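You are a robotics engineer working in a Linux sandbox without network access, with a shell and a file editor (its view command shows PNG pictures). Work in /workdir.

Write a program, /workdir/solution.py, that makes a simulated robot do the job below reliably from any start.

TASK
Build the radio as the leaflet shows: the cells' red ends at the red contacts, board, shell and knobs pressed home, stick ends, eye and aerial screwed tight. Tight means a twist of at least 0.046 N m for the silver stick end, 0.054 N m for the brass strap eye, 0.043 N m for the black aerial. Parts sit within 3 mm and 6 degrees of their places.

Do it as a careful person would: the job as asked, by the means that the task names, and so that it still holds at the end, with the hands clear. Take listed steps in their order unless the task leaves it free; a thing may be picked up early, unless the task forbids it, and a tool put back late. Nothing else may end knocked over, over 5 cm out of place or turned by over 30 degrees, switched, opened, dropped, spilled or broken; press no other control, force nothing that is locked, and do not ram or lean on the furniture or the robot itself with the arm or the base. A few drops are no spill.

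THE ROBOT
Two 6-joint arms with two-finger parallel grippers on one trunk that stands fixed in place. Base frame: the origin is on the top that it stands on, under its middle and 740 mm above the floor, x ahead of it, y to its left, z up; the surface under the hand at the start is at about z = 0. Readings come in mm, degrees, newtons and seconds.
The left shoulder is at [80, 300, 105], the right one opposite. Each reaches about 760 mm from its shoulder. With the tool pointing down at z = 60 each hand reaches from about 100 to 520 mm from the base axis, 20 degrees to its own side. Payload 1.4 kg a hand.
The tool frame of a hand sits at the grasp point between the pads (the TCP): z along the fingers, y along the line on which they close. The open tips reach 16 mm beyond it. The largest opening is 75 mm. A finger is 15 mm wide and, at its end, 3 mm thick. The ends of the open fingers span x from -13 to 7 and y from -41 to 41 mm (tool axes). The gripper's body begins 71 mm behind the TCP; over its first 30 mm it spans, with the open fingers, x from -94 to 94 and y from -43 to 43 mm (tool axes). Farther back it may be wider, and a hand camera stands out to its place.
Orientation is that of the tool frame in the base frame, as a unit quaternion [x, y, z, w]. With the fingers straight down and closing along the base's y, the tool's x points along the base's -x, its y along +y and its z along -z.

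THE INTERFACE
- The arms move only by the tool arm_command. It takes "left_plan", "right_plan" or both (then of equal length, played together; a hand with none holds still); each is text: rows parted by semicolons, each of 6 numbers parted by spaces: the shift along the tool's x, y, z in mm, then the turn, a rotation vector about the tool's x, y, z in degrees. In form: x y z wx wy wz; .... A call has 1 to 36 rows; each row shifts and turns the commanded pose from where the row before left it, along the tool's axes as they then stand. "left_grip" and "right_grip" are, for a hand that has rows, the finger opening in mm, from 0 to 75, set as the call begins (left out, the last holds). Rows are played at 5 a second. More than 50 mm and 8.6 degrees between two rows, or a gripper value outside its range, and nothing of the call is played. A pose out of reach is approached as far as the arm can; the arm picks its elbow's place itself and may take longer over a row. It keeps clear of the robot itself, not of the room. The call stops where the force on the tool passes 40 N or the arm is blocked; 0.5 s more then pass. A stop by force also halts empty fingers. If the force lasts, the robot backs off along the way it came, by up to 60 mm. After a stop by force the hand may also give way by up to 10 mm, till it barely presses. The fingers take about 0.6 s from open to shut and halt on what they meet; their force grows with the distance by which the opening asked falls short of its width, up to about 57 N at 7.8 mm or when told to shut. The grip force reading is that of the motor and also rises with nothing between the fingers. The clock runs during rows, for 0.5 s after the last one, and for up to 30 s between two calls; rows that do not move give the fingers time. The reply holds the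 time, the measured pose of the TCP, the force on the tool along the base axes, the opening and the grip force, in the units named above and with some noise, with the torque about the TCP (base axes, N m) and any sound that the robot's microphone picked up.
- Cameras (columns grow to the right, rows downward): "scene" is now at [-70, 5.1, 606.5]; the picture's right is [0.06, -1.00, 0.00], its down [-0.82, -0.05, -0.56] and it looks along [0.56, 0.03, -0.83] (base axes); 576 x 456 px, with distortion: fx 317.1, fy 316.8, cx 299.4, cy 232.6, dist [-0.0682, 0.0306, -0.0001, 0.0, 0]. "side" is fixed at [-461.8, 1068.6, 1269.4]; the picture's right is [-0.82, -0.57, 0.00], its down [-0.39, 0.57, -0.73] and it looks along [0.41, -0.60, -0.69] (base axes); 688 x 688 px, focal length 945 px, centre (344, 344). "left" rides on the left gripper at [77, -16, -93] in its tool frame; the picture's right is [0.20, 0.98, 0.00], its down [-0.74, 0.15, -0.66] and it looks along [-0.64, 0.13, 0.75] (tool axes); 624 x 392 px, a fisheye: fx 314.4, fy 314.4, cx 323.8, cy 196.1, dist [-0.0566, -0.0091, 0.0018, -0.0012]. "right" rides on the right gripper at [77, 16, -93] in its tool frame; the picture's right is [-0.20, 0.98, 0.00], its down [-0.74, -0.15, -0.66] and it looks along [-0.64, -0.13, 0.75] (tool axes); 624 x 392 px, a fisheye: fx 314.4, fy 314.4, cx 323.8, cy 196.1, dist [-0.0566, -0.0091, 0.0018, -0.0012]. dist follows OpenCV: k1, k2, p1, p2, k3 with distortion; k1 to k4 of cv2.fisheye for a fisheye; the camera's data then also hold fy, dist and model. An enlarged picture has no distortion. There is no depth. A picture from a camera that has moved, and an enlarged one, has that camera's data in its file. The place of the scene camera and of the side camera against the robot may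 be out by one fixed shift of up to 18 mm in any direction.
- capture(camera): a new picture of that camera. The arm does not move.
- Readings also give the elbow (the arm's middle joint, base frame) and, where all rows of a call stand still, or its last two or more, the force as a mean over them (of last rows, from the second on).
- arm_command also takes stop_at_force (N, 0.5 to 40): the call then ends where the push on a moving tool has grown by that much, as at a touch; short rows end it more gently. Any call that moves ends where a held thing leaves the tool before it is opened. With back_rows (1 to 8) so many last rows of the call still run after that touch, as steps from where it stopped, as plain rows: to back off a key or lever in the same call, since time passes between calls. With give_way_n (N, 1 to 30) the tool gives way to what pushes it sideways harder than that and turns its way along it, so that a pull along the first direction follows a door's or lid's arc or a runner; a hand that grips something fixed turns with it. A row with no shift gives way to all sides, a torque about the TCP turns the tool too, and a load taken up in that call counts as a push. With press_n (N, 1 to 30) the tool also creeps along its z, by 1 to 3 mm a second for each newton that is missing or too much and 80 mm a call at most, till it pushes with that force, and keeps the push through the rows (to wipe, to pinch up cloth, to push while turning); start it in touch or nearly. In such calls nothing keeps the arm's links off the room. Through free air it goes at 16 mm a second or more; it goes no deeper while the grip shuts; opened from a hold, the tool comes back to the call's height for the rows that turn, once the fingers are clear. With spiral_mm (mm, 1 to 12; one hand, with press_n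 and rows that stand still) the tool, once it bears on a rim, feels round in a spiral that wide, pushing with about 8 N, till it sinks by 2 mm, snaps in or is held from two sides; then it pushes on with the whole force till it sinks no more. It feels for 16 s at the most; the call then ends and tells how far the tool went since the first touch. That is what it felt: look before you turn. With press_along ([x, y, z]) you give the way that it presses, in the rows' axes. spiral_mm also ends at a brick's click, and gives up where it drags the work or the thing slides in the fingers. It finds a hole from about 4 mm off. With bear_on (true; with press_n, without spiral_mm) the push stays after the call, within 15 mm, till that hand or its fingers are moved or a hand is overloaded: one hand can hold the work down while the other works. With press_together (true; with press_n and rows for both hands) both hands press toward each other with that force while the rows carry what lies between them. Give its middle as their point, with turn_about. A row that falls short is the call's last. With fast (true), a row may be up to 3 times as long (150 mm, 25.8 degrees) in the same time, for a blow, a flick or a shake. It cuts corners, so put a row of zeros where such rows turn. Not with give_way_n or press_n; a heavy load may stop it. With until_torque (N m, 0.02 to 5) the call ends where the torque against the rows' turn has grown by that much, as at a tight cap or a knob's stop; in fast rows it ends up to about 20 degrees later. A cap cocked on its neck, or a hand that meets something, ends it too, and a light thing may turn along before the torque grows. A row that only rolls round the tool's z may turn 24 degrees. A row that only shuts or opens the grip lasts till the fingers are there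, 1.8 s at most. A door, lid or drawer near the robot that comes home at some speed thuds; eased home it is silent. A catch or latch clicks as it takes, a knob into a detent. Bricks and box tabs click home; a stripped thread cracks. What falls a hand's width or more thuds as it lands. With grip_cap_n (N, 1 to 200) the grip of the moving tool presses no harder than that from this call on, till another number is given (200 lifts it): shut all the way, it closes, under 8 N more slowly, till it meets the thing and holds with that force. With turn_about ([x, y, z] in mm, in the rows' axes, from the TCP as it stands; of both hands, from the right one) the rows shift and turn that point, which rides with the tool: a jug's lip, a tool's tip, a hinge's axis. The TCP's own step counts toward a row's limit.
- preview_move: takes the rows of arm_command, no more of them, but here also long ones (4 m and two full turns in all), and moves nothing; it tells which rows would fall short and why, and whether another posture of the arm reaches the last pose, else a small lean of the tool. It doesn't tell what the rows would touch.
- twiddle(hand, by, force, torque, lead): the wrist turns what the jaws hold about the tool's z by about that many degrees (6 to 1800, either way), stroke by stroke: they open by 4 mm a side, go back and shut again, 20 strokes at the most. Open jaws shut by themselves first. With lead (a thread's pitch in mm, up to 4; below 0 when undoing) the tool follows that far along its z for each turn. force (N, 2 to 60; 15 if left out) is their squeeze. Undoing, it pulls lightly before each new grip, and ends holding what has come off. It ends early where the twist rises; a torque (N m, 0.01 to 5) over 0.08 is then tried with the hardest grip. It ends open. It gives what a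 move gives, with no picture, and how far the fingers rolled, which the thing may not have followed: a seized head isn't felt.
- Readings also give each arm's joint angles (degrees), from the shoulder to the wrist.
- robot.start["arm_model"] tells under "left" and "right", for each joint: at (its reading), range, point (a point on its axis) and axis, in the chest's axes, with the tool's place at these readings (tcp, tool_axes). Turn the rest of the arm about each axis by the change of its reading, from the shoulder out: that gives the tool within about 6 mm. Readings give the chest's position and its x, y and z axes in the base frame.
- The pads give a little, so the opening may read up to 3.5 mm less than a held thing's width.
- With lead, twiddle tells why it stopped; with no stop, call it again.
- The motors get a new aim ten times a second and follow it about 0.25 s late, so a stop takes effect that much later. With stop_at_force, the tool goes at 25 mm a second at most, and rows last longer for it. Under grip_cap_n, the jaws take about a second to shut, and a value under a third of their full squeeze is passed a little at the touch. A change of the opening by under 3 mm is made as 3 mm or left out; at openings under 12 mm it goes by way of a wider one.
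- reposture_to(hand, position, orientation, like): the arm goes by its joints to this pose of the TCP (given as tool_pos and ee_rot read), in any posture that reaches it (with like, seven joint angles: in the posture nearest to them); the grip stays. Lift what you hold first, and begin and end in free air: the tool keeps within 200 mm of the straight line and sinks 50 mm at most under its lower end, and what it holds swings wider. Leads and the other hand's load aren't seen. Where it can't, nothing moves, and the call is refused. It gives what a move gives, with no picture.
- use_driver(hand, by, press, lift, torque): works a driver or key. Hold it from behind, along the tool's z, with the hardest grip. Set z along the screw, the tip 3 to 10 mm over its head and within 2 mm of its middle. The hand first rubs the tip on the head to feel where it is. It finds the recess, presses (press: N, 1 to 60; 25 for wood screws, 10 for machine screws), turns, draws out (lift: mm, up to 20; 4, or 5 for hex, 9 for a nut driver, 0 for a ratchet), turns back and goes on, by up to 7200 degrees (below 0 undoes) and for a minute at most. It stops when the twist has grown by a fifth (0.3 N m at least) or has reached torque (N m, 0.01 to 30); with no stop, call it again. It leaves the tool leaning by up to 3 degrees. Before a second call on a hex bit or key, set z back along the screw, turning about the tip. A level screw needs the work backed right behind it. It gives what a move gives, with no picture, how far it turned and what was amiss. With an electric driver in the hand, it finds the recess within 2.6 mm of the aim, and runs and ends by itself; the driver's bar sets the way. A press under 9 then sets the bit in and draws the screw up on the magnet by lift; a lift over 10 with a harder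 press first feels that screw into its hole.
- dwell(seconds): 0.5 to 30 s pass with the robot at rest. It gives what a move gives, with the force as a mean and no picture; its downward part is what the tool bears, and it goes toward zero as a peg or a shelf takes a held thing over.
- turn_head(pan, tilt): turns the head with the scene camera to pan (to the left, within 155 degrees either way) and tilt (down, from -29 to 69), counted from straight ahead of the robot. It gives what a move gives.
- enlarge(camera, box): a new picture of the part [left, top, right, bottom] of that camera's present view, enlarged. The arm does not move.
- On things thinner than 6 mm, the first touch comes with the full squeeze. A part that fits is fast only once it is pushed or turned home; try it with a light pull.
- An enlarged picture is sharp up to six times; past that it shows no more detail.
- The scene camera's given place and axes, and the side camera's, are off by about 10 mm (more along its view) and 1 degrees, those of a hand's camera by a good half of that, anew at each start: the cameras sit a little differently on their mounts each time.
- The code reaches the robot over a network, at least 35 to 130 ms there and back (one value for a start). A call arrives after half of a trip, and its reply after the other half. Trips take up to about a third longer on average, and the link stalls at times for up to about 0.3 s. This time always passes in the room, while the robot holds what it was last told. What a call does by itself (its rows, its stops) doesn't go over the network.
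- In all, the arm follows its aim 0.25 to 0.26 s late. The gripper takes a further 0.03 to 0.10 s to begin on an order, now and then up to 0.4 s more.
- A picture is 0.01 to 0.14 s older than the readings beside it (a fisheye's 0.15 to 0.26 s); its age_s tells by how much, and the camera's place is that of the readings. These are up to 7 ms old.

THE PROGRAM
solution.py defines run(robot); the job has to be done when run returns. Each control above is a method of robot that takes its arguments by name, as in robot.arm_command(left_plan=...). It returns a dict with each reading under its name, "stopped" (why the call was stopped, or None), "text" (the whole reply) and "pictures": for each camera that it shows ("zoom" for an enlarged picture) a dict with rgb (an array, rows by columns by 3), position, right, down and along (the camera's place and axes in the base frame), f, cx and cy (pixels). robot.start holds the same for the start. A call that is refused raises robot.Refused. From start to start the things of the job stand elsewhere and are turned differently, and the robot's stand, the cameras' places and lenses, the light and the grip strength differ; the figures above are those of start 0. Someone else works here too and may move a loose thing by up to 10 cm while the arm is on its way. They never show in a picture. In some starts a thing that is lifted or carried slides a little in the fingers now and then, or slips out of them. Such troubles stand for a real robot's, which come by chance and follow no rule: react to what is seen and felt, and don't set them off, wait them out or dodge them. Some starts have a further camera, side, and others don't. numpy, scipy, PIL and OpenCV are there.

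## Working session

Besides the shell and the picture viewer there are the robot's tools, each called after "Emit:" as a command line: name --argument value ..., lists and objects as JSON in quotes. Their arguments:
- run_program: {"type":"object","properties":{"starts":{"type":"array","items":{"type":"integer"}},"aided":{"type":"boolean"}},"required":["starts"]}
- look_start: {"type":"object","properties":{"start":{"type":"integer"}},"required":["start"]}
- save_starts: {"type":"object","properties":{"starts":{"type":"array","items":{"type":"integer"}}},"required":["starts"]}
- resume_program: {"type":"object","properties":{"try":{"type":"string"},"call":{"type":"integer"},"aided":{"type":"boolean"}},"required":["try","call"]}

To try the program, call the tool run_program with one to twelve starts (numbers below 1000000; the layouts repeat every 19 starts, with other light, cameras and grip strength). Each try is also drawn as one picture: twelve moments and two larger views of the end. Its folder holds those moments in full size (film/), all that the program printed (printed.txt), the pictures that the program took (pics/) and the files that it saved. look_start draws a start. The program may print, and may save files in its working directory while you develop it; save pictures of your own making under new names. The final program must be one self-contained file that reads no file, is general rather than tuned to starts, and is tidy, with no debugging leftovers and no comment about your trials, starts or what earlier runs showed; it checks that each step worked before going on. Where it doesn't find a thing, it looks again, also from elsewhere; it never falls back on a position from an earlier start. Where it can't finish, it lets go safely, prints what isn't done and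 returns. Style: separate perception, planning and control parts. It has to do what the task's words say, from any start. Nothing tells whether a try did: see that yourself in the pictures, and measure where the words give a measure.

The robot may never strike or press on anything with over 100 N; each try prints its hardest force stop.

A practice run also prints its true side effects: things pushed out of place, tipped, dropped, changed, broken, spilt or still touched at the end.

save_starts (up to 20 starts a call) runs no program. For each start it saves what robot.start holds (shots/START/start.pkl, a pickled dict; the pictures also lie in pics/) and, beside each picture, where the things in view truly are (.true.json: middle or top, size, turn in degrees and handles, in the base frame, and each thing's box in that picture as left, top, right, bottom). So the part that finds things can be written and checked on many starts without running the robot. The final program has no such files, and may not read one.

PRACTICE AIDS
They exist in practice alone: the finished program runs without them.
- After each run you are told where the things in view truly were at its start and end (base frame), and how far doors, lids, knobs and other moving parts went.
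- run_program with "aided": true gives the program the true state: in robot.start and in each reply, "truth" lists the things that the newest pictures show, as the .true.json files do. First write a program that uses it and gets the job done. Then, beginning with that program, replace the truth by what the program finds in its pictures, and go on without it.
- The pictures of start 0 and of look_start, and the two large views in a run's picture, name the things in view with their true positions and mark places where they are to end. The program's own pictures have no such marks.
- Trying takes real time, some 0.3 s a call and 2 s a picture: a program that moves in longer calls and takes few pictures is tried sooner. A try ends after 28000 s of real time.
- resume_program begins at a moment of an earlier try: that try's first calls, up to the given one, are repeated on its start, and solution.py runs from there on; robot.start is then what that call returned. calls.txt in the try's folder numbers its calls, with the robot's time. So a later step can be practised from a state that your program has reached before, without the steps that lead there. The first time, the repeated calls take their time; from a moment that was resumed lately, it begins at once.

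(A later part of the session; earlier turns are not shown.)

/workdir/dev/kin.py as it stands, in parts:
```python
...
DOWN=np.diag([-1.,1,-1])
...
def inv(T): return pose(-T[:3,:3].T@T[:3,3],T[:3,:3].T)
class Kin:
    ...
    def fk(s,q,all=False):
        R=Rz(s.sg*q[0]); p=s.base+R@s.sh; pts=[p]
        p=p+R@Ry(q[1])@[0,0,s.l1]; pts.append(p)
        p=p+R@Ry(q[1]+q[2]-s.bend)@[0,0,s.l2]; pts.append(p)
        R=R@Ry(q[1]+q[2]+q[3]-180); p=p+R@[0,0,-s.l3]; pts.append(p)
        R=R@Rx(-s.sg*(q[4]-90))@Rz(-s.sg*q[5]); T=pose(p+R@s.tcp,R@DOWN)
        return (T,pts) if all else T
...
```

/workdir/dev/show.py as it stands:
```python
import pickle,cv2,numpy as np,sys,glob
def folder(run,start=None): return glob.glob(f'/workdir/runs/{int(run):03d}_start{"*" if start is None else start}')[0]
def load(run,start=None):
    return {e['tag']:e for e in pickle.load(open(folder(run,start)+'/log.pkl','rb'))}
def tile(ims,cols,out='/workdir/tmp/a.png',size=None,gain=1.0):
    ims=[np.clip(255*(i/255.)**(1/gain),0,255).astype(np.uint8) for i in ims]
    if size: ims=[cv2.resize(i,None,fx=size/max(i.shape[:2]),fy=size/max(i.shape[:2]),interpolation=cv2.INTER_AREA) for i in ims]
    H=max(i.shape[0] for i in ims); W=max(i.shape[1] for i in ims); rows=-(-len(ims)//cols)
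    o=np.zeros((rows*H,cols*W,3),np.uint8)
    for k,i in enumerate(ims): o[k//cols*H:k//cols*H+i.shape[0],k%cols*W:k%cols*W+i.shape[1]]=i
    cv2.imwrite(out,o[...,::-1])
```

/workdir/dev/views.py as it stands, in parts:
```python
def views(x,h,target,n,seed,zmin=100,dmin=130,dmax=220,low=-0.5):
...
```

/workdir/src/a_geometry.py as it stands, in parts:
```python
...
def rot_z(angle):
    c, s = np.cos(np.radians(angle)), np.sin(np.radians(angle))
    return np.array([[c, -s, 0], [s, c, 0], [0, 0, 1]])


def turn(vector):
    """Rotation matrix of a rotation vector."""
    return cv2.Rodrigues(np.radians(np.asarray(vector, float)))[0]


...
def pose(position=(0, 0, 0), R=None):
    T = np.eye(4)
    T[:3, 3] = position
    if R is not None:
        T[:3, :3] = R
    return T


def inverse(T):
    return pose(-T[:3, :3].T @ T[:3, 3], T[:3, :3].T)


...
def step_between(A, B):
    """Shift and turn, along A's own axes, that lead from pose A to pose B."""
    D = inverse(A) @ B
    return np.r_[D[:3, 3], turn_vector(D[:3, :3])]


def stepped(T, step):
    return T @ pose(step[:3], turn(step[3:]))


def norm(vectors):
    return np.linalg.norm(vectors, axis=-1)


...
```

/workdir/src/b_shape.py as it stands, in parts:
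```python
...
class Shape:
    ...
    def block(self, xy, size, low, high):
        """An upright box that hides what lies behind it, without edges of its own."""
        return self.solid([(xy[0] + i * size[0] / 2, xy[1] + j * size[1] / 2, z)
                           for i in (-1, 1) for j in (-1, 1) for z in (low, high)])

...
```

```bash
cd /workdir; cat > src/h_arms.py <<'E'


# ======================================================================
# Arms: kinematics
#
# Joint angles q are turn, shoulder, elbow, wrist pitch, wrist yaw and
# roll. All functions here take whole arrays of postures or poses.
# ======================================================================

JOINT_RANGE = np.array([[-148, -88, 2, -88, 2, -118], [173, 118, 175, 88, 178, 118]], float)


def turns_about(axis, angles):
    """Rotation matrices about axis 0, 1 or 2."""
    a, b = (axis + 1) % 3, (axis + 2) % 3
    R = np.zeros(np.shape(angles) + (3, 3))
    R[..., axis, axis] = 1
    R[..., a, a] = R[..., b, b] = np.cos(np.radians(angles))
    R[..., b, a] = np.sin(np.radians(angles))
    R[..., a, b] = -R[..., b, a]
    return R


def poses(positions, R):
    T = np.zeros(positions.shape[:-1] + (4, 4))
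    T[..., :3, :3], T[..., :3, 3], T[..., 3, 3] = R, positions, 1
    return T


def joint_margin(q):
    """Degrees left to the nearest end of a joint's range; far below zero if out of reach."""
    return np.nan_to_num(np.minimum(q - JOINT_RANGE[0], JOINT_RANGE[1] - q).min(axis=-1), nan=-99)


class Arm:
    SHOULDER, TCP = np.array([20.0, 0, 105]), np.array([-44.0, 0, -166.3])
    UPPER, FOREARM, BEND, WRIST = 264.0, 252.24, 13.76, 74.0
    MASSES = (1.3, 1.0, 0.5, 0.4, 0.7)  # kg, of the links after the shoulder

    def __init__(self, side):
        self.side = side
        self.sign = 1 if side == 'right' else -1
        self.base = np.array([60.0, -300.0 * self.sign, 0])

    def chain(self, q):
        """The places of shoulder, elbow and the two wrist joints, the axes of all joints, and the tool's pose."""
        q = np.moveaxis(np.asarray(q, float), -1, 0)
        turned = turns_about(2, self.sign * q[0])
        shoulder = self.base + turned @ self.SHOULDER
        elbow = shoulder + self.UPPER * (turned @ turns_about(1, q[1]))[..., 2]
        wrist = elbow + self.FOREARM * (turned @ turns_about(1, q[1] + q[2] - self.BEND))[..., 2]
        pitched = turned @ turns_about(1, q[1] + q[2] + q[3] - 180)
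        palm = wrist - self.WRIST * pitched[..., 2]
        yawed = pitched @ turns_about(0, self.sign * (90 - q[4]))
        rolled = yawed @ turns_about(2, -self.sign * q[5])
        axes = [self.sign * turned[..., 2]] + 3 * [turned[..., 1]] + [-self.sign * pitched[..., 0], -self.sign * yawed[..., 2]]
        return [shoulder, elbow, wrist, palm], axes, poses(palm + rolled @ self.TCP, rolled @ DOWN)

    def forward(self, q):
        return self.chain(q)[2]

    def backward(self, T):
        """The joint angles, elbow up, for these poses of the tool; NaN where the arm is too short."""
        R = T[..., :3, :3] @ DOWN
        palm = T[..., :3, 3] - R @ self.TCP - self.base
        swing = np.degrees(np.arctan2(palm[..., 1], palm[..., 0]))
        M = turns_about(2, -swing) @ R
        pitch = np.arctan2(M[..., 0, 2], M[..., 2, 2])
        out = np.hypot(palm[..., 0], palm[..., 1]) + self.WRIST * np.sin(pitch) - self.SHOULDER[0]
        up = palm[..., 2] + self.WRIST * np.cos(pitch) - self.SHOULDER[2]
        cosine = (out ** 2 + up ** 2 - self.UPPER ** 2 - self.FOREARM ** 2) / (2 * self.UPPER * self.FOREARM)
        bend = np.arccos(np.where(np.abs(cosine) <= 1, cosine, np.nan))
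        lift = np.arctan2(out, up) - np.arctan2(self.FOREARM * np.sin(bend), self.UPPER + self.FOREARM * np.cos(bend))
        lift, bend = np.degrees(lift), np.degrees(bend) + self.BEND
        yaw = 90 + self.sign * np.degrees(np.arcsin(np.clip(M[..., 1, 2], -1, 1)))
        roll = -self.sign * np.degrees(np.arctan2(M[..., 1, 0], M[..., 1, 1]))
        return np.stack([self.sign * swing, lift, bend, np.degrees(pitch) + 180 - lift - bend, yaw, roll], axis=-1)

    def weight_torques(self, q):
        """The torque (N m) that the arm's weight puts on each joint."""
        (shoulder, elbow, wrist, palm), axes, T = self.chain(q)
        centres = [(shoulder + elbow) / 2, (elbow + wrist) / 2, wrist, palm, (T @ [-40, 0, -100, 1])[..., :3]]
        torques = [0 * palm[..., 0]]
        for k, joint in enumerate([shoulder, elbow, wrist, palm, palm]):
            lever = sum(mass * (centre - joint) for mass, centre in zip(self.MASSES[k:], centres[k:]))
            torques.append((axes[k + 1] * np.cross(lever, -9.81e-3 * Z)).sum(axis=-1))
        return np.stack(torques, axis=-1)


ARMS = [Arm('left'), Arm('right')]
E
cat > tmp/v1.py <<'E'
exec(open('/workdir/dev/lib.py').read())
import pickle,kin
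o=pickle.load(open('runs/010_start4/prev.pkl','rb'))
T=np.array([a[0] for a in o]); q=np.array([a[1] for a in o]); bad=np.array(['short' in a[2] for a in o]); A=ARMS[0]
print(abs(A.backward(T)-q).max(), abs(A.forward(q)-T).max())
k=kin.Kin('right'); qq=q[5]; print(abs(ARMS[1].forward(qq)-k.fk(qq)).max(), ARMS[1].backward(k.fk(qq))-qq)
def seg(P,a,b):
    d=b-a; t=np.clip(((P-a[:,None])*d[:,None]).sum(-1)/(d*d).sum(-1)[:,None],0,1); return norm(P-a[:,None]-t[...,None]*d[:,None])
(sh,el,wr,pa),_,_=A.chain(q)
G={'tip':[(7,41,16),(7,-41,16),(-8,41,16),(-8,-41,16)],'back':[(-94,y,z) for y in(-43,0,43) for z in(-65,-100)],'front':[(7,y,-62) for y in(-65,65)],'cam':[(94,y,z) for y in (-28,-4) for z in(-80,-105)],'palm':[(-44,0,-166),(-44,0,-120)]}
n=len(q); one=np.ones((n,1))
F={}
for g,pts in G.items():
    P=np.einsum('nij,kj->nki',T[:,:3,:3],np.array(pts,float))+T[:,None,:3,3]
    F[g]=np.c_[seg(P,one*A.base,one*(A.base+[0,0,105])).min(1),seg(P,sh,el).min(1),seg(P,one*[0,0,0],one*[0,0,90]).min(1),seg(P,one*[0,0,90],one*[-70,0,600]).min(1)]
F['wrist']=np.c_[seg(wr[:,None],one*A.base,one*(A.base+[0,0,105])),seg(wr[:,None],sh,el),seg(wr[:,None],one*[0,0,0],one*[0,0,90]),seg(wr[:,None],one*[0,0,90],one*[-70,0,600])]
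ex=np.zeros(n,bool)
for g,f in F.items():
    m=f[~bad].min(0); e=(f<m).any(1); print(g,'min over ok',m,'explains',(f<m).sum(0)); ex|=e
print(bad.sum(),'unexplained',(bad&~ex).sum())
for i in np.flatnonzero(bad&~ex)[:40]: print(T[i,:3,3].round(),q[i].round(),{g:f[i].round().astype(int).tolist() for g,f in F.items() if g in('back','cam','palm')},o[i][2][35:45],o[i][2].split('short by')[1][:24])
E
python tmp/v1.py
```

```text
3.552713678800501e-14 2.4158453015843406e-13
0.0 [-0. -0.  0.  0.  0. -0.]
tip min over ok [61.41 52.98 38.04 35.07] explains [45 11  9  4]
back min over ok [79.89 60.62 40.2  29.51] explains [31 20 10 14]
front min over ok [65.95 48.68 38.18 22.89] explains [69 55  8  5]
cam min over ok [57.67 29.59 51.04 16.34] explains [33 19  1  0]
palm min over ok [131.24 111.51  75.4   62.23] explains [58 50  4 17]
wrist min over ok [188.99 163.2  137.47  76.34] explains [31 26  3 21]
198 unexplained 26
[118. 113.  66.] [114.  -2. 138.  63. 126. -61.] {'back': [152, 141, 72, 76], 'cam': [196, 160, 206, 181], 'palm': [194, 173, 122, 116]} row 4: the  45.0 mm and 33.0 degree
[71. 58. 92.] [121.   3. 126.  66. 128. -68.] {'back': [196, 177, 66, 66], 'cam': [248, 196, 164, 112], 'palm': [243, 214, 113, 88]} row 4: the  82.0 mm and 41.0 degree
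[114. 175.  69.] [109. -28. 144.  71. 109. -69.] {'back': [99, 81, 133, 132], 'cam': [166, 153, 265, 254], 'palm': [142, 124, 194, 178]} row 4: the  7.0 mm and 9.0 degrees;
[165. 242.  90.] [ 75. -28. 140.  79. 107. -59.] {'back': [106, 87, 176, 170], 'cam': [159, 136, 369, 354], 'palm': [150, 132, 234, 207]} row 4: the  1.0 mm and 5.0 degrees;
[133.  52.  25.] [ 83.  26. 102.  70.  99. -25.] {'back': [337, 304, 66, 70], 'cam': [196, 142, 180, 173], 'palm': [329, 263, 113, 112]} row 4: the  8.0 mm and 3.0 degrees;
[129. 190.  56.] [ 14.   4. 137.  72.  65.  33.] {'back': [153, 146, 322, 325], 'cam': [152, 117, 217, 205], 'palm': [179, 157, 332, 332]} row 4: the  7.0 mm and 3.0 degrees;
[ 85. 206.  90.] [ 61. -32. 136.  77.  90.  33.] {'back': [170, 153, 205, 200], 'cam': [104, 86, 238, 224], 'palm': [168, 150, 253, 232]} row 4: the  5.0 mm and 1.0 degrees;
[34. 74. 38.] [ 91.   2. 123.  55.  90.  33.] {'back': [289, 268, 57, 57], 'cam': [169, 150, 147, 142], 'palm': [268, 240, 97, 76]} row 4: the  30.0 mm and 5.0 degrees
[ 92. 167.  45.] [ 64. -22. 141.  61.  90.  45.] {'back': [182, 164, 193, 193], 'cam': [124, 114, 174, 170], 'palm': [175, 157, 216, 208]} row 4: the  3.0 mm and 0.0 degrees;
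[ 25. 112.  30.] [128.  -3. 136.  56. 108. -62.] {'back': [184, 171, 129, 133], 'cam': [178, 161, 143, 136], 'palm': [209, 189, 144, 137]} row 4: the  81.0 mm and 49.0 degree
[133. 230.  75.] [ 62.  10. 126.  84.  98. -10.] {'back': [201, 186, 155, 155], 'cam': [116, 34, 280, 257], 'palm': [208, 176, 210, 204]} row 4: the  10.0 mm and 8.0 degrees
[141. 214.  82.] [ 39. -35. 137.  80.  70. -98.] {'back': [123, 109, 203, 192], 'cam': [148, 134, 373, 373], 'palm': [158, 141, 283, 265]} row 4: the  9.0 mm and 9.0 degrees;
[42. 85. 29.] [ 91. -11. 135.  51.  70. -77.] {'back': [206, 188, 46, 31], 'cam': [188, 174, 190, 191], 'palm': [222, 202, 115, 98]} row 4: the  19.0 mm and 9.0 degrees
[ 21. 151.  25.] [135.  -7. 141.  58. 106. -52.] {'back': [168, 157, 157, 161], 'cam': [136, 122, 172, 168], 'palm': [183, 163, 177, 172]} 4 (row 3:   13.0 mm and 9.0 degrees
[102. 172.  26.] [ 38. -10. 144.  59.  75.  49.] {'back': [154, 144, 267, 270], 'cam': [149, 137, 146, 142], 'palm': [166, 146, 265, 265]} row 4: the  16.0 mm and 2.0 degrees
[194. 382.  28.] [-31. -11. 137.  54.  90.  -1.] {'back': [251, 231, 492, 492], 'cam': [63, 43, 336, 336], 'palm': [206, 186, 470, 469]} row 4: the  9.0 mm and 2.0 degrees;
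[181. 160.  20.] [ 48. -25. 148.  38.  84. -18.] {'back': [235, 216, 188, 188], 'cam': [59, 43, 277, 279], 'palm': [190, 171, 248, 246]} row 4: the  39.0 mm and 19.0 degree
[127. 243.  20.] [ 51.  17. 132.  70.  94.  -5.] {'back': [199, 203, 196, 203], 'cam': [74, 32, 263, 257], 'palm': [197, 175, 240, 240]} row 4: the  11.0 mm and 5.0 degrees
[177. 230.  75.] [ 82.  -5. 140.  74. 119. -42.] {'back': [126, 114, 155, 155], 'cam': [148, 105, 321, 305], 'palm': [162, 141, 172, 157]} row 4: the  2.0 mm and 6.0 degrees;
[ 17. 162.  35.] [125. -26. 145.  61.  90. -79.] {'back': [128, 110, 182, 179], 'cam': [160, 149, 167, 166], 'palm': [155, 136, 192, 180]} 4 (row 3:   24.0 mm and 18.0 degree
[197. 220.  68.] [ -8. -33. 146.  67.  70.  90.] {'back': [83, 64, 353, 353], 'cam': [216, 205, 277, 271], 'palm': [140, 122, 363, 359]} row 4: the  3.0 mm and 5.0 degrees;
[82. 37. 63.] [ 89.   9. 109.  62.  90. -21.] {'back': [341, 308, 53, 39], 'cam': [171, 136, 170, 165], 'palm': [314, 262, 115, 79]} row 4: the  12.0 mm and 4.0 degrees
[  4. 114.  37.] [116.  -7. 132.  55.  90. -48.] {'back': [233, 213, 89, 82], 'cam': [137, 122, 173, 172], 'palm': [227, 206, 128, 104]} row 4: the  58.0 mm and 29.0 degree
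[ 22. 178.  24.] [119. -21. 145.  56.  90. -34.] {'back': [190, 172, 105, 103], 'cam': [63, 55, 248, 248], 'palm': [167, 147, 168, 158]} 4 (row 3:   35.0 mm and 19.0 degree
[252. 303.  36.] [ -2. -25. 144.  41.  87.  -8.] {'back': [252, 233, 400, 399], 'cam': [66, 47, 316, 316], 'palm': [201, 182, 401, 394]} row 4: the  13.0 mm and 4.0 degrees
[43. 93. 27.] [115.  -4. 134.  61. 129. 108.] {'back': [175, 151, 92, 72], 'cam': [235, 229, 121, 136], 'palm': [212, 191, 116, 101]} row 4: the  43.0 mm and 12.0 degree
```

```bash
cd /workdir; cat >> tmp/v1.py <<'E'
print('-----')
from scipy.optimize import minimize
def model(p):
    S=np.array(p[:12]).reshape(3,4); C=np.einsum('nij,kj->nki',T[:,:3,:3],S[:,:3])+T[:,None,:3,3]; r=S[:,3]
    C=np.concatenate([C,pa[:,None],wr[:,None]],1); r=np.r_[r,p[12],p[13]]
    d=[seg(C,one*A.base,one*(A.base+[0,0,p[14]]))-r-p[15],seg(C,sh,el)-r-40,seg(C,one*[0,0,0],one*[0,0,p[16]])-r-p[17],seg(C,one*[0,0,90],one*[p[18],0,600])-r-p[19]]
    return np.array(d)
def loss(p):
    d=model(p); d=-3*np.log(np.exp(-d/3).sum((0,2))); return np.logaddexp(0,np.where(bad,d,-d)/3).sum()+(((p-p0)/40)**2).sum()
p0=np.array([0,0,-10,30, -44,0,-85,60, 30,0,-80,40, 45,45, 105,45,60,50,-70,20.])
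r=minimize(loss,p0,method='BFGS'); p=r.x; print(r.fun,p); d=model(p).min((0,2)); print('wrong',((d<0)!=bad).sum(),np.sort(d[bad])[-12:],np.sort(d[~bad])[:12])
D=model(p); print(np.array([[(D[i,bad,k]==d[bad]).sum() for k in range(5)] for i in range(4)]))
E
python tmp/v1.py | sed -n '/-----/,$p'
```

```text
-----
70.39501816578402 [ 12.53  74.66 -19.02 -10.09 -41.13  -0.69 -60.76  63.32  84.37 -26.26 -97.91  10.68  38.74  57.78  90.67  73.46  28.39  69.56 -83.6   19.49]
wrong 24 [ 0.12  0.23  2.25  3.73  4.45  5.09  6.64  7.22  8.71  9.84  9.98 20.49] [-8.91 -7.12 -6.3  -6.24 -2.63 -2.53 -2.52 -2.46 -1.43 -1.14 -1.11 -0.54]
[[24 79 28  1  0]
 [ 0  0 14  0  0]
 [ 2 30  1  0  0]
 [ 0 13  0  0  6]]
```

```bash
cd /workdir; python - <<'E'
import pickle
L=pickle.load(open('runs/009_start22/log.pkl','rb'))
for e in (L[1],L[12]): print({k:v for k,v in e['pic'].items() if k!='rgb'}, e.get('box'))
print(L[12]['read'])
s=pickle.load(open('shots/0/start.pkl','rb'))
for c,p in s['pictures'].items(): print(c,{k:v for k,v in p.items() if k!='rgb'})
E
cat tmp/u4.py; cat runs/00[5-9]*/printed.txt | grep -v "^left go\|^right go" | head -20
```

```text
{'position': array([-70.6,  24.2, 609.2]), 'right': array([ 0.2604, -0.9655,  0.    ]), 'down': array([-0.7803, -0.2105, -0.5889]), 'along': array([ 0.5686,  0.1534, -0.8082]), 'f': 1062.9, 'cx': 1032.1, 'cy': 175.8, 'age_s': 0.115} [24, 183, 152, 311]
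{'position': array([244.1, 111.1, 216.8]), 'right': array([-0.9981,  0.0613, -0.0092]), 'down': array([0.0402, 0.7541, 0.6555]), 'along': array([ 0.0472,  0.6539, -0.7551]), 'f': 202.9, 'cx': 312.8, 'cy': 358.9, 'age_s': 0.206} [74, 0, 573, 341]
{'stopped': None, 't': 18.1, 'left_tool_pos': [249.8, 189.4, 123.4], 'left_ee_rot': [-0.608, 0.794, -0.003, 0.003], 'left_force': [0.9, -1.4, 1.6], 'left_torque': [-0.03, 0.0, -0.02], 'left_width': 75.0, 'left_gripper_force': 0.1, 'left_joint angles': [18.7, -13.5, 0.0, 116.8, 76.2, 90.0, 93.6], 'left_elbow': [21.1, 313.0, 362.0], 'right_tool_pos': [330.3, -301.0, 388.9], 'right_ee_rot': [0.002, 0.796, 0.0, 0.605], 'right_force': [0.0, 0.7, 0.5], 'right_torque': [0.01, 0.04, -0.01], 'right_width': 75.0, 'right_gripper_force': 0.1, 'right_joint angles': [-0.3, -35.0, 0.0, 95.0, 45.6, 89.9, 0.1], 'right_elbow': [-72.1, -299.1, 321.0], "left joints allow a turn about the tool's z of": [230.0, -20.0], 'chest position': [0.0, 0.0, 105.0], 'chest axes': [[1.0, 0.0, 0.0], [0.0, 1.0, 0.0], [0.0, 0.0, 1.0]], 'head pan, tilt': [15.1, 53.9], 'truth': [{'name': 'yellow cell', 'centre': [200.0, 40.0, 17.0], 'size': [65.0, 18.0, 18.0], 'yaw': -90.0, 'tilt': 2, 'foot_top_z': [8.0, 26.0]}, {'name': 'yellow cell', 'centre': [250.0, 40.0, 17.0], 'size': [65.0, 18.0, 18.0], 'yaw': -90.0, 'tilt': 2, 'foot_top_z': [8.0, 26.0]}, {'name': 'black display', 'centre': [172.0, -44.0, 22.0], 'size': [54.0, 20.0, 28.0], 'yaw': 47.0, 'tilt': 0, 'foot_top_z': [8.0, 36.0]}, {'name': 'purple radio module', 'centre': [167.0, -166.0, 30.0], 'size': [44.0, 26.0, 43.0], 'yaw': -36.0, 'tilt': 0, 'foot_top_z': [8.0, 51.0]}, {'name': 'red gimbal', 'centre': [391.0, 91.0, 32.0], 'size': [42.0, 42.0, 47.0], 'yaw': 101.0, 'tilt': 0, 'foot_top_z': [8.0, 55.0]}, {'name': 'orange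 switch', 'centre': [297.0, -34.0, 32.0], 'size': [16.0, 20.0, 48.0], 'yaw': -150.0, 'tilt': 0, 'foot_top_z': [8.0, 56.0]}, {'name': 'blue gimbal', 'centre': [394.0, -186.0, 32.0], 'size': [42.0, 42.0, 47.0], 'yaw': 54.0, 'tilt': 0, 'foot_top_z': [8.0, 55.0]}, {'name': 'orange switch', 'centre': [170.0, -262.0, 10.0], 'size': [16.0, 20.0, 48.0], 'yaw': -9.0, 'tilt': 90, 'foot_top_z': [0.0, 20.0]}, {'name': 'green main board', 'centre': [250.0, -32.0, 15.0], 'size': [42.0, 32.0, 14.0], 'yaw': -108.0, 'tilt': 0, 'foot_top_z': [8.0, 22.0]}, {'name': 'white front shell', 'centre': [336.0, 537.0, 21.0], 'size': [180.0, 156.0, 25.0], 'yaw': -89.0, 'tilt': 0, 'foot_top_z': [8.0, 33.0]}, {'name': 'silver stick end', 'centre': [390.0, -99.0, 14.0], 'size': [12.0, 12.0, 20.0], 'yaw': 70.0, 'tilt': 90, 'foot_top_z': [8.0, 20.0]}, {'name': 'black knob', 'centre': [159.0, 329.0, 16.0], 'size': [17.0, 17.0, 16.0], 'yaw': -117.0, 'tilt': 0, 'foot_top_z': [8.0, 24.0]}, {'name': 'silver stick end', 'centre': [305.0, -244.0, 6.0], 'size': [12.0, 12.0, 20.0], 'yaw': -50.0, 'tilt': 90, 'foot_top_z': [-2.0, 14.0]}, {'name': 'black knob', 'centre': [255.0, 325.0, 16.0], 'size': [17.0, 17.0, 16.0], 'yaw': -90.0, 'tilt': 0, 'foot_top_z': [8.0, 24.0]}, {'name': 'brass strap eye', 'centre': [377.0, 337.0, 16.0], 'size': [17.0, 16.0, 25.0], 'yaw': -10.0, 'tilt': 90, 'foot_top_z': [8.0, 24.0]}, {'name': 'black aerial', 'centre': [405.0, 40.0, 48.0], 'size': [14.0, 14.0, 79.0], 'yaw': -90.0, 'tilt': 0, 'foot_top_z': [8.0, 87.0]}]}
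scene {'position': array([-70. ,   5.1, 606.5]), 'right': array([ 0.057 , -0.9984,  0.    ]), 'down': array([-0.8245, -0.0471, -0.5639]), 'along': array([ 0.563 ,  0.0321, -0.8259]), 'f': 317.1, 'cx': 299.4, 'cy': 232.6, 'fy': 316.8, 'dist': array([-0.0682,  0.0306, -0.0001,  0.    ,  0.    ]), 'model': 'radial', 'age_s': 0.121}
right {'position': array([ 321. , -282. ,  225.1]), 'right': array([0.2056, 0.9787, 0.0045]), 'down': array([ 0.7379, -0.158 ,  0.6562]), 'along': array([ 0.6429, -0.1316, -0.7546]), 'f': 314.4, 'cx': 323.8, 'cy': 196.1, 'fy': 314.4, 'dist': array([-0.0566, -0.0091,  0.0018, -0.0012]), 'model': 'fisheye', 'age_s': 0.17}
left {'position': array([320.4, 282.1, 225. ]), 'right': array([-0.2089,  0.9779, -0.0072]), 'down': array([0.734 , 0.1617, 0.6595]), 'along': array([ 0.6462,  0.1325, -0.7516]), 'f': 314.4, 'cx': 323.8, 'cy': 196.1, 'fy': 314.4, 'dist': array([-0.0566, -0.0091,  0.0018, -0.0012]), 'model': 'fisheye', 'age_s': 0.206}
side {'position': array([-461.8, 1068.6, 1269.4]), 'right': array([-0.8242, -0.5663,  0.    ]), 'down': array([-0.3883,  0.5652, -0.7279]), 'along': array([ 0.4122, -0.5999, -0.6857]), 'f': 945.1, 'cx': 344.0, 'cy': 344.0, 'age_s': 0.118}
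exec(open('/workdir/tmp/u2.py').read().split("if __name__")[0])
src=open('/workdir/tmp/t6.py').read(); exec(src[src.index('def pocket'):src.index('p=dict')])
pb,_=pickle.load(open('tmp/back2.pkl','rb')); back=model(pb); print({k:round(v,2) for k,v in pb.items()})
def mat(p):
    return Shape(4).rectangle([p['x'],p['y'],0],(p['w'],p['l']))
ims=[]; out={}
for s in (22,30,36,25,45,31,33,24):
    L=load(9,s); tr=L['scene']['truth']; a=[t for t in tr if 'aerial' in t['name']][0]['centre']; TJ=pose([a[0]-155,a[1]+150,8.],rot_z(-90))
    pic=Picture(L['SJ']['pic']); C=back.corners(); mid=(C.min(0)+C.max(0))/2
    sc,T=search(pic,back,[(rot_z(-90),1)],apply(TJ,mid),40)[0]
    f=fit_shape([pic],back,T,belief(T,15,1.5),reaches=(8,4,2,1.5,1))
    Tc=TJ@inverse(f.T)@pic.T; print(s,sc,f.support,step_between(pic.T,Tc)); out[s]=(TJ,Tc)
    if s in(36,33):
        acc=np.zeros((760,1900,3),np.uint8)
        for i in range(8):
            q=Picture(L[f'S{i}']['pic'],Tc); u=np.arange(-950,950)/2; v=-np.arange(-380,380)/2+30; U,V=np.meshgrid(u,v); px=q.project(apply(TJ,np.stack([U,V,U*0],-1))); m=q.contains(px); acc[m]=q.sample(q.rgb,px)[m]
        for a in range(-450,451,50): cv2.putText(acc,str(a),(950+2*a,12),0,.4,(255,255,0)); cv2.line(acc,(950+2*a,0),(950+2*a,20),(255,255,0))
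        for a in range(-150,201,50): cv2.putText(acc,str(a),(22,440-2*a),0,.4,(255,255,0)); cv2.line(acc,(0,440-2*a),(20,440-2*a),(255,255,0))
        ims.append(acc)
pickle.dump(out,open('tmp/scenecal.pkl','wb')); tile(ims,1,gain=1.3)
0 [ 0.1  -0.52 -0.85] [  62.  -30.  142.   35.  108. -114.]
1 [-0.42 -0.13 -0.9 ] [  52.   22.   81.   80.   95. -113.]
2 [ 0.3   0.25 -0.92] [  83.   14.  104.   78.  134. -112.]
3 [-0.39 -0.72 -0.57] [  23.   19.   82.   82.   59. -102.]
4 [ 0.59 -0.57 -0.58] [ 44. -17. 122.  45.  87.  -2.]
5 [ 0.  0. -1.] [24. 20. 89. 73. 65. 71.]
6 [ 0.69  0.45 -0.57] [ 69.  10.  96.  71. 123. 106.]
7 [ 0.54 -0.04 -0.84] [ 41. -36. 146.  22.  84. 107.]
8 [ 0.21  0.55 -0.81] [ 50.  23.  76.  80.  99. 107.]
9 [-0.5  -0.16 -0.85] [ 14.  21.  96.  69.  48. 114.]
0 [ 0.33  0.21 -0.92] [  83.    2.  125.   33.  131. -112.]
1 [-0.38  0.16 -0.91] [  58.   27.   72.   73.   92. -109.]
2 [-0.31  0.77 -0.56] [ 35.  24.  78.  74.  56. -79.]
3 [ 0.59  0.58 -0.56] [ 53.  -9. 117.  39.  93.   9.]
4 [-0.04 -0.   -1.  ] [33. 29. 74. 73. 67. 80.]
5 [ 0.76 -0.26 -0.59] [ 72.  18.  85.  65. 123.  85.]
Traceback (most recent call last):
```

```bash
cd /workdir; cat > src/i_calibration.py <<'E'


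# ======================================================================
# Arms: correcting the readings by sight
# ======================================================================

def carried(T):
    """The matrix that turns a small step of a frame into the step of pose T, which rides on that frame."""
    back = T[:3, :3].T
    return np.block([[back, np.radians(back @ np.cross(np.eye(3), T[:3, 3]).T)], [np.zeros((3, 3)), back]])


class Calibration:
    """The errors of both arms and the place of the radio, estimated together from the hands' cameras.

    Each arm has an offset for each joint, a sag of each joint under the arm's weight, and a
    step from the camera's stated mount to its true one.
    """

    ARM_SPREADS = np.r_[np.full(6, 1.5), 0.01, 0.1, 0.15, 0.5, 0.5, 0.5, np.full(3, 6.0), np.full(3, 0.7)]
    SPREADS = np.r_[ARM_SPREADS, ARM_SPREADS, 25.0, 25.0, 2.0]
    UNEXPLAINED = np.diag(np.r_[np.full(3, 0.35), np.full(3, 0.1)] ** 2)

    def __init__(self, stated_mounts):
        self.stated_mounts = stated_mounts
        self.rough_radio = np.eye(4)
        self.values = np.zeros(len(self.SPREADS))
        self.covariance = np.diag(self.SPREADS ** 2)
        self.views = []

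    def _of(self, arm):
        return self.values[18 * ARMS.index(arm):][:18].reshape(3, 6)

    def _error(self, arm, q):
        offsets, sags, _ = self._of(arm)
        return offsets + sags * arm.weight_torques(q)

    def true_joints(self, arm, read):
        return read + self._error(arm, read)

    def read_joints(self, arm, true):
        return true - self._error(arm, true - self._error(arm, true))

    def mount(self, arm):
        return stepped(self.stated_mounts[arm], self._of(arm)[2])

    def camera(self, arm, read):
        return arm.forward(self.true_joints(arm, read)) @ self.mount(arm)

    @property
    def radio(self):
        x, y, yaw = self.values[-3:]
        return self.rough_radio @ pose((x, y, 0), rot_z(yaw))

    def _expected(self, arm, read):
        """The camera's pose against the radio at these joint readings, or against the tool if there are none."""
        return self.mount(arm) if read is None else inverse(self.radio) @ self.camera(arm, read)

    def slopes(self, arm, read):
        """How the expected pose of the camera steps with each of the estimated values."""
        values, centre = self.values, self._expected(arm, read)
        slopes = np.zeros(centre.shape[:-2] + (6, len(values)))
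        for k in [*range(18 * ARMS.index(arm), 18 * ARMS.index(arm) + 18), -3, -2, -1]:
            self.values = values + 0.01 * np.eye(len(values))[k]
            D = np.linalg.solve(centre, self._expected(arm, read))
            slopes[..., k] = np.concatenate([D[..., :3, 3], np.degrees(D[..., [2, 0, 1], [1, 2, 0]])], axis=-1) / 0.01
        self.values = values
        return slopes

    def add_view(self, arm, read, camera, fit):
        """Takes in a fit of the radio, or of the fingers if read is None, made with the camera at this pose."""
        seen = inverse(fit.T) @ camera
        covariance = carried(seen) @ np.linalg.inv(fit.information + 1e-3 * np.eye(6)) @ carried(seen).T
        covariance += self.UNEXPLAINED * (0.1 if read is None else 1)
        self.views.append((arm, read, seen, np.linalg.inv(covariance), self.slopes(arm, read)))
        for _ in range(3):
            information, gradient = np.diag(self.SPREADS ** -2), -self.values / self.SPREADS ** 2
            for arm, read, seen, weight, slopes in self.views:
                miss = step_between(self._expected(arm, read), seen)
                weight = weight / max(1, miss @ weight @ miss / 40) ** 0.5
                information += slopes.T @ weight @ slopes
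                gradient += slopes.T @ weight @ miss
            self.covariance = np.linalg.inv(information)
            self.values = self.values + self.covariance @ gradient

    def doubt(self, slopes):
        """How much a view with these slopes would tell."""
        spread = slopes @ self.covariance @ slopes.swapaxes(-1, -2) + self.UNEXPLAINED
        return np.linalg.slogdet(spread)[1] - np.linalg.slogdet(self.UNEXPLAINED)[1]
E
python - <<'E'
exec(open('/workdir/dev/lib.py').read())
T=pose([30,40,100],turn([20,30,40])); s=np.array([.1,.2,.3,.03,.02,-.04]); print(step_between(T,stepped(np.eye(4),s)@T)*100,carried(T)@s*100)
import pickle
from show import *
L=load(9,36); cal=pickle.load(open('tmp/scenecal.pkl','rb'))
tile([L['scene']['pic']['rgb'],L['S4']['pic']['rgb'],L['S5']['pic']['rgb'],L['S6']['pic']['rgb'],L['Jleft0']['pic']['rgb'],L['Jright1']['pic']['rgb']],3,gain=1.2)
E
```

```text
[ 8.74 15.28 32.85  4.66 -1.99 -1.84] [ 8.75 15.28 32.86  4.66 -1.99 -1.84]
```

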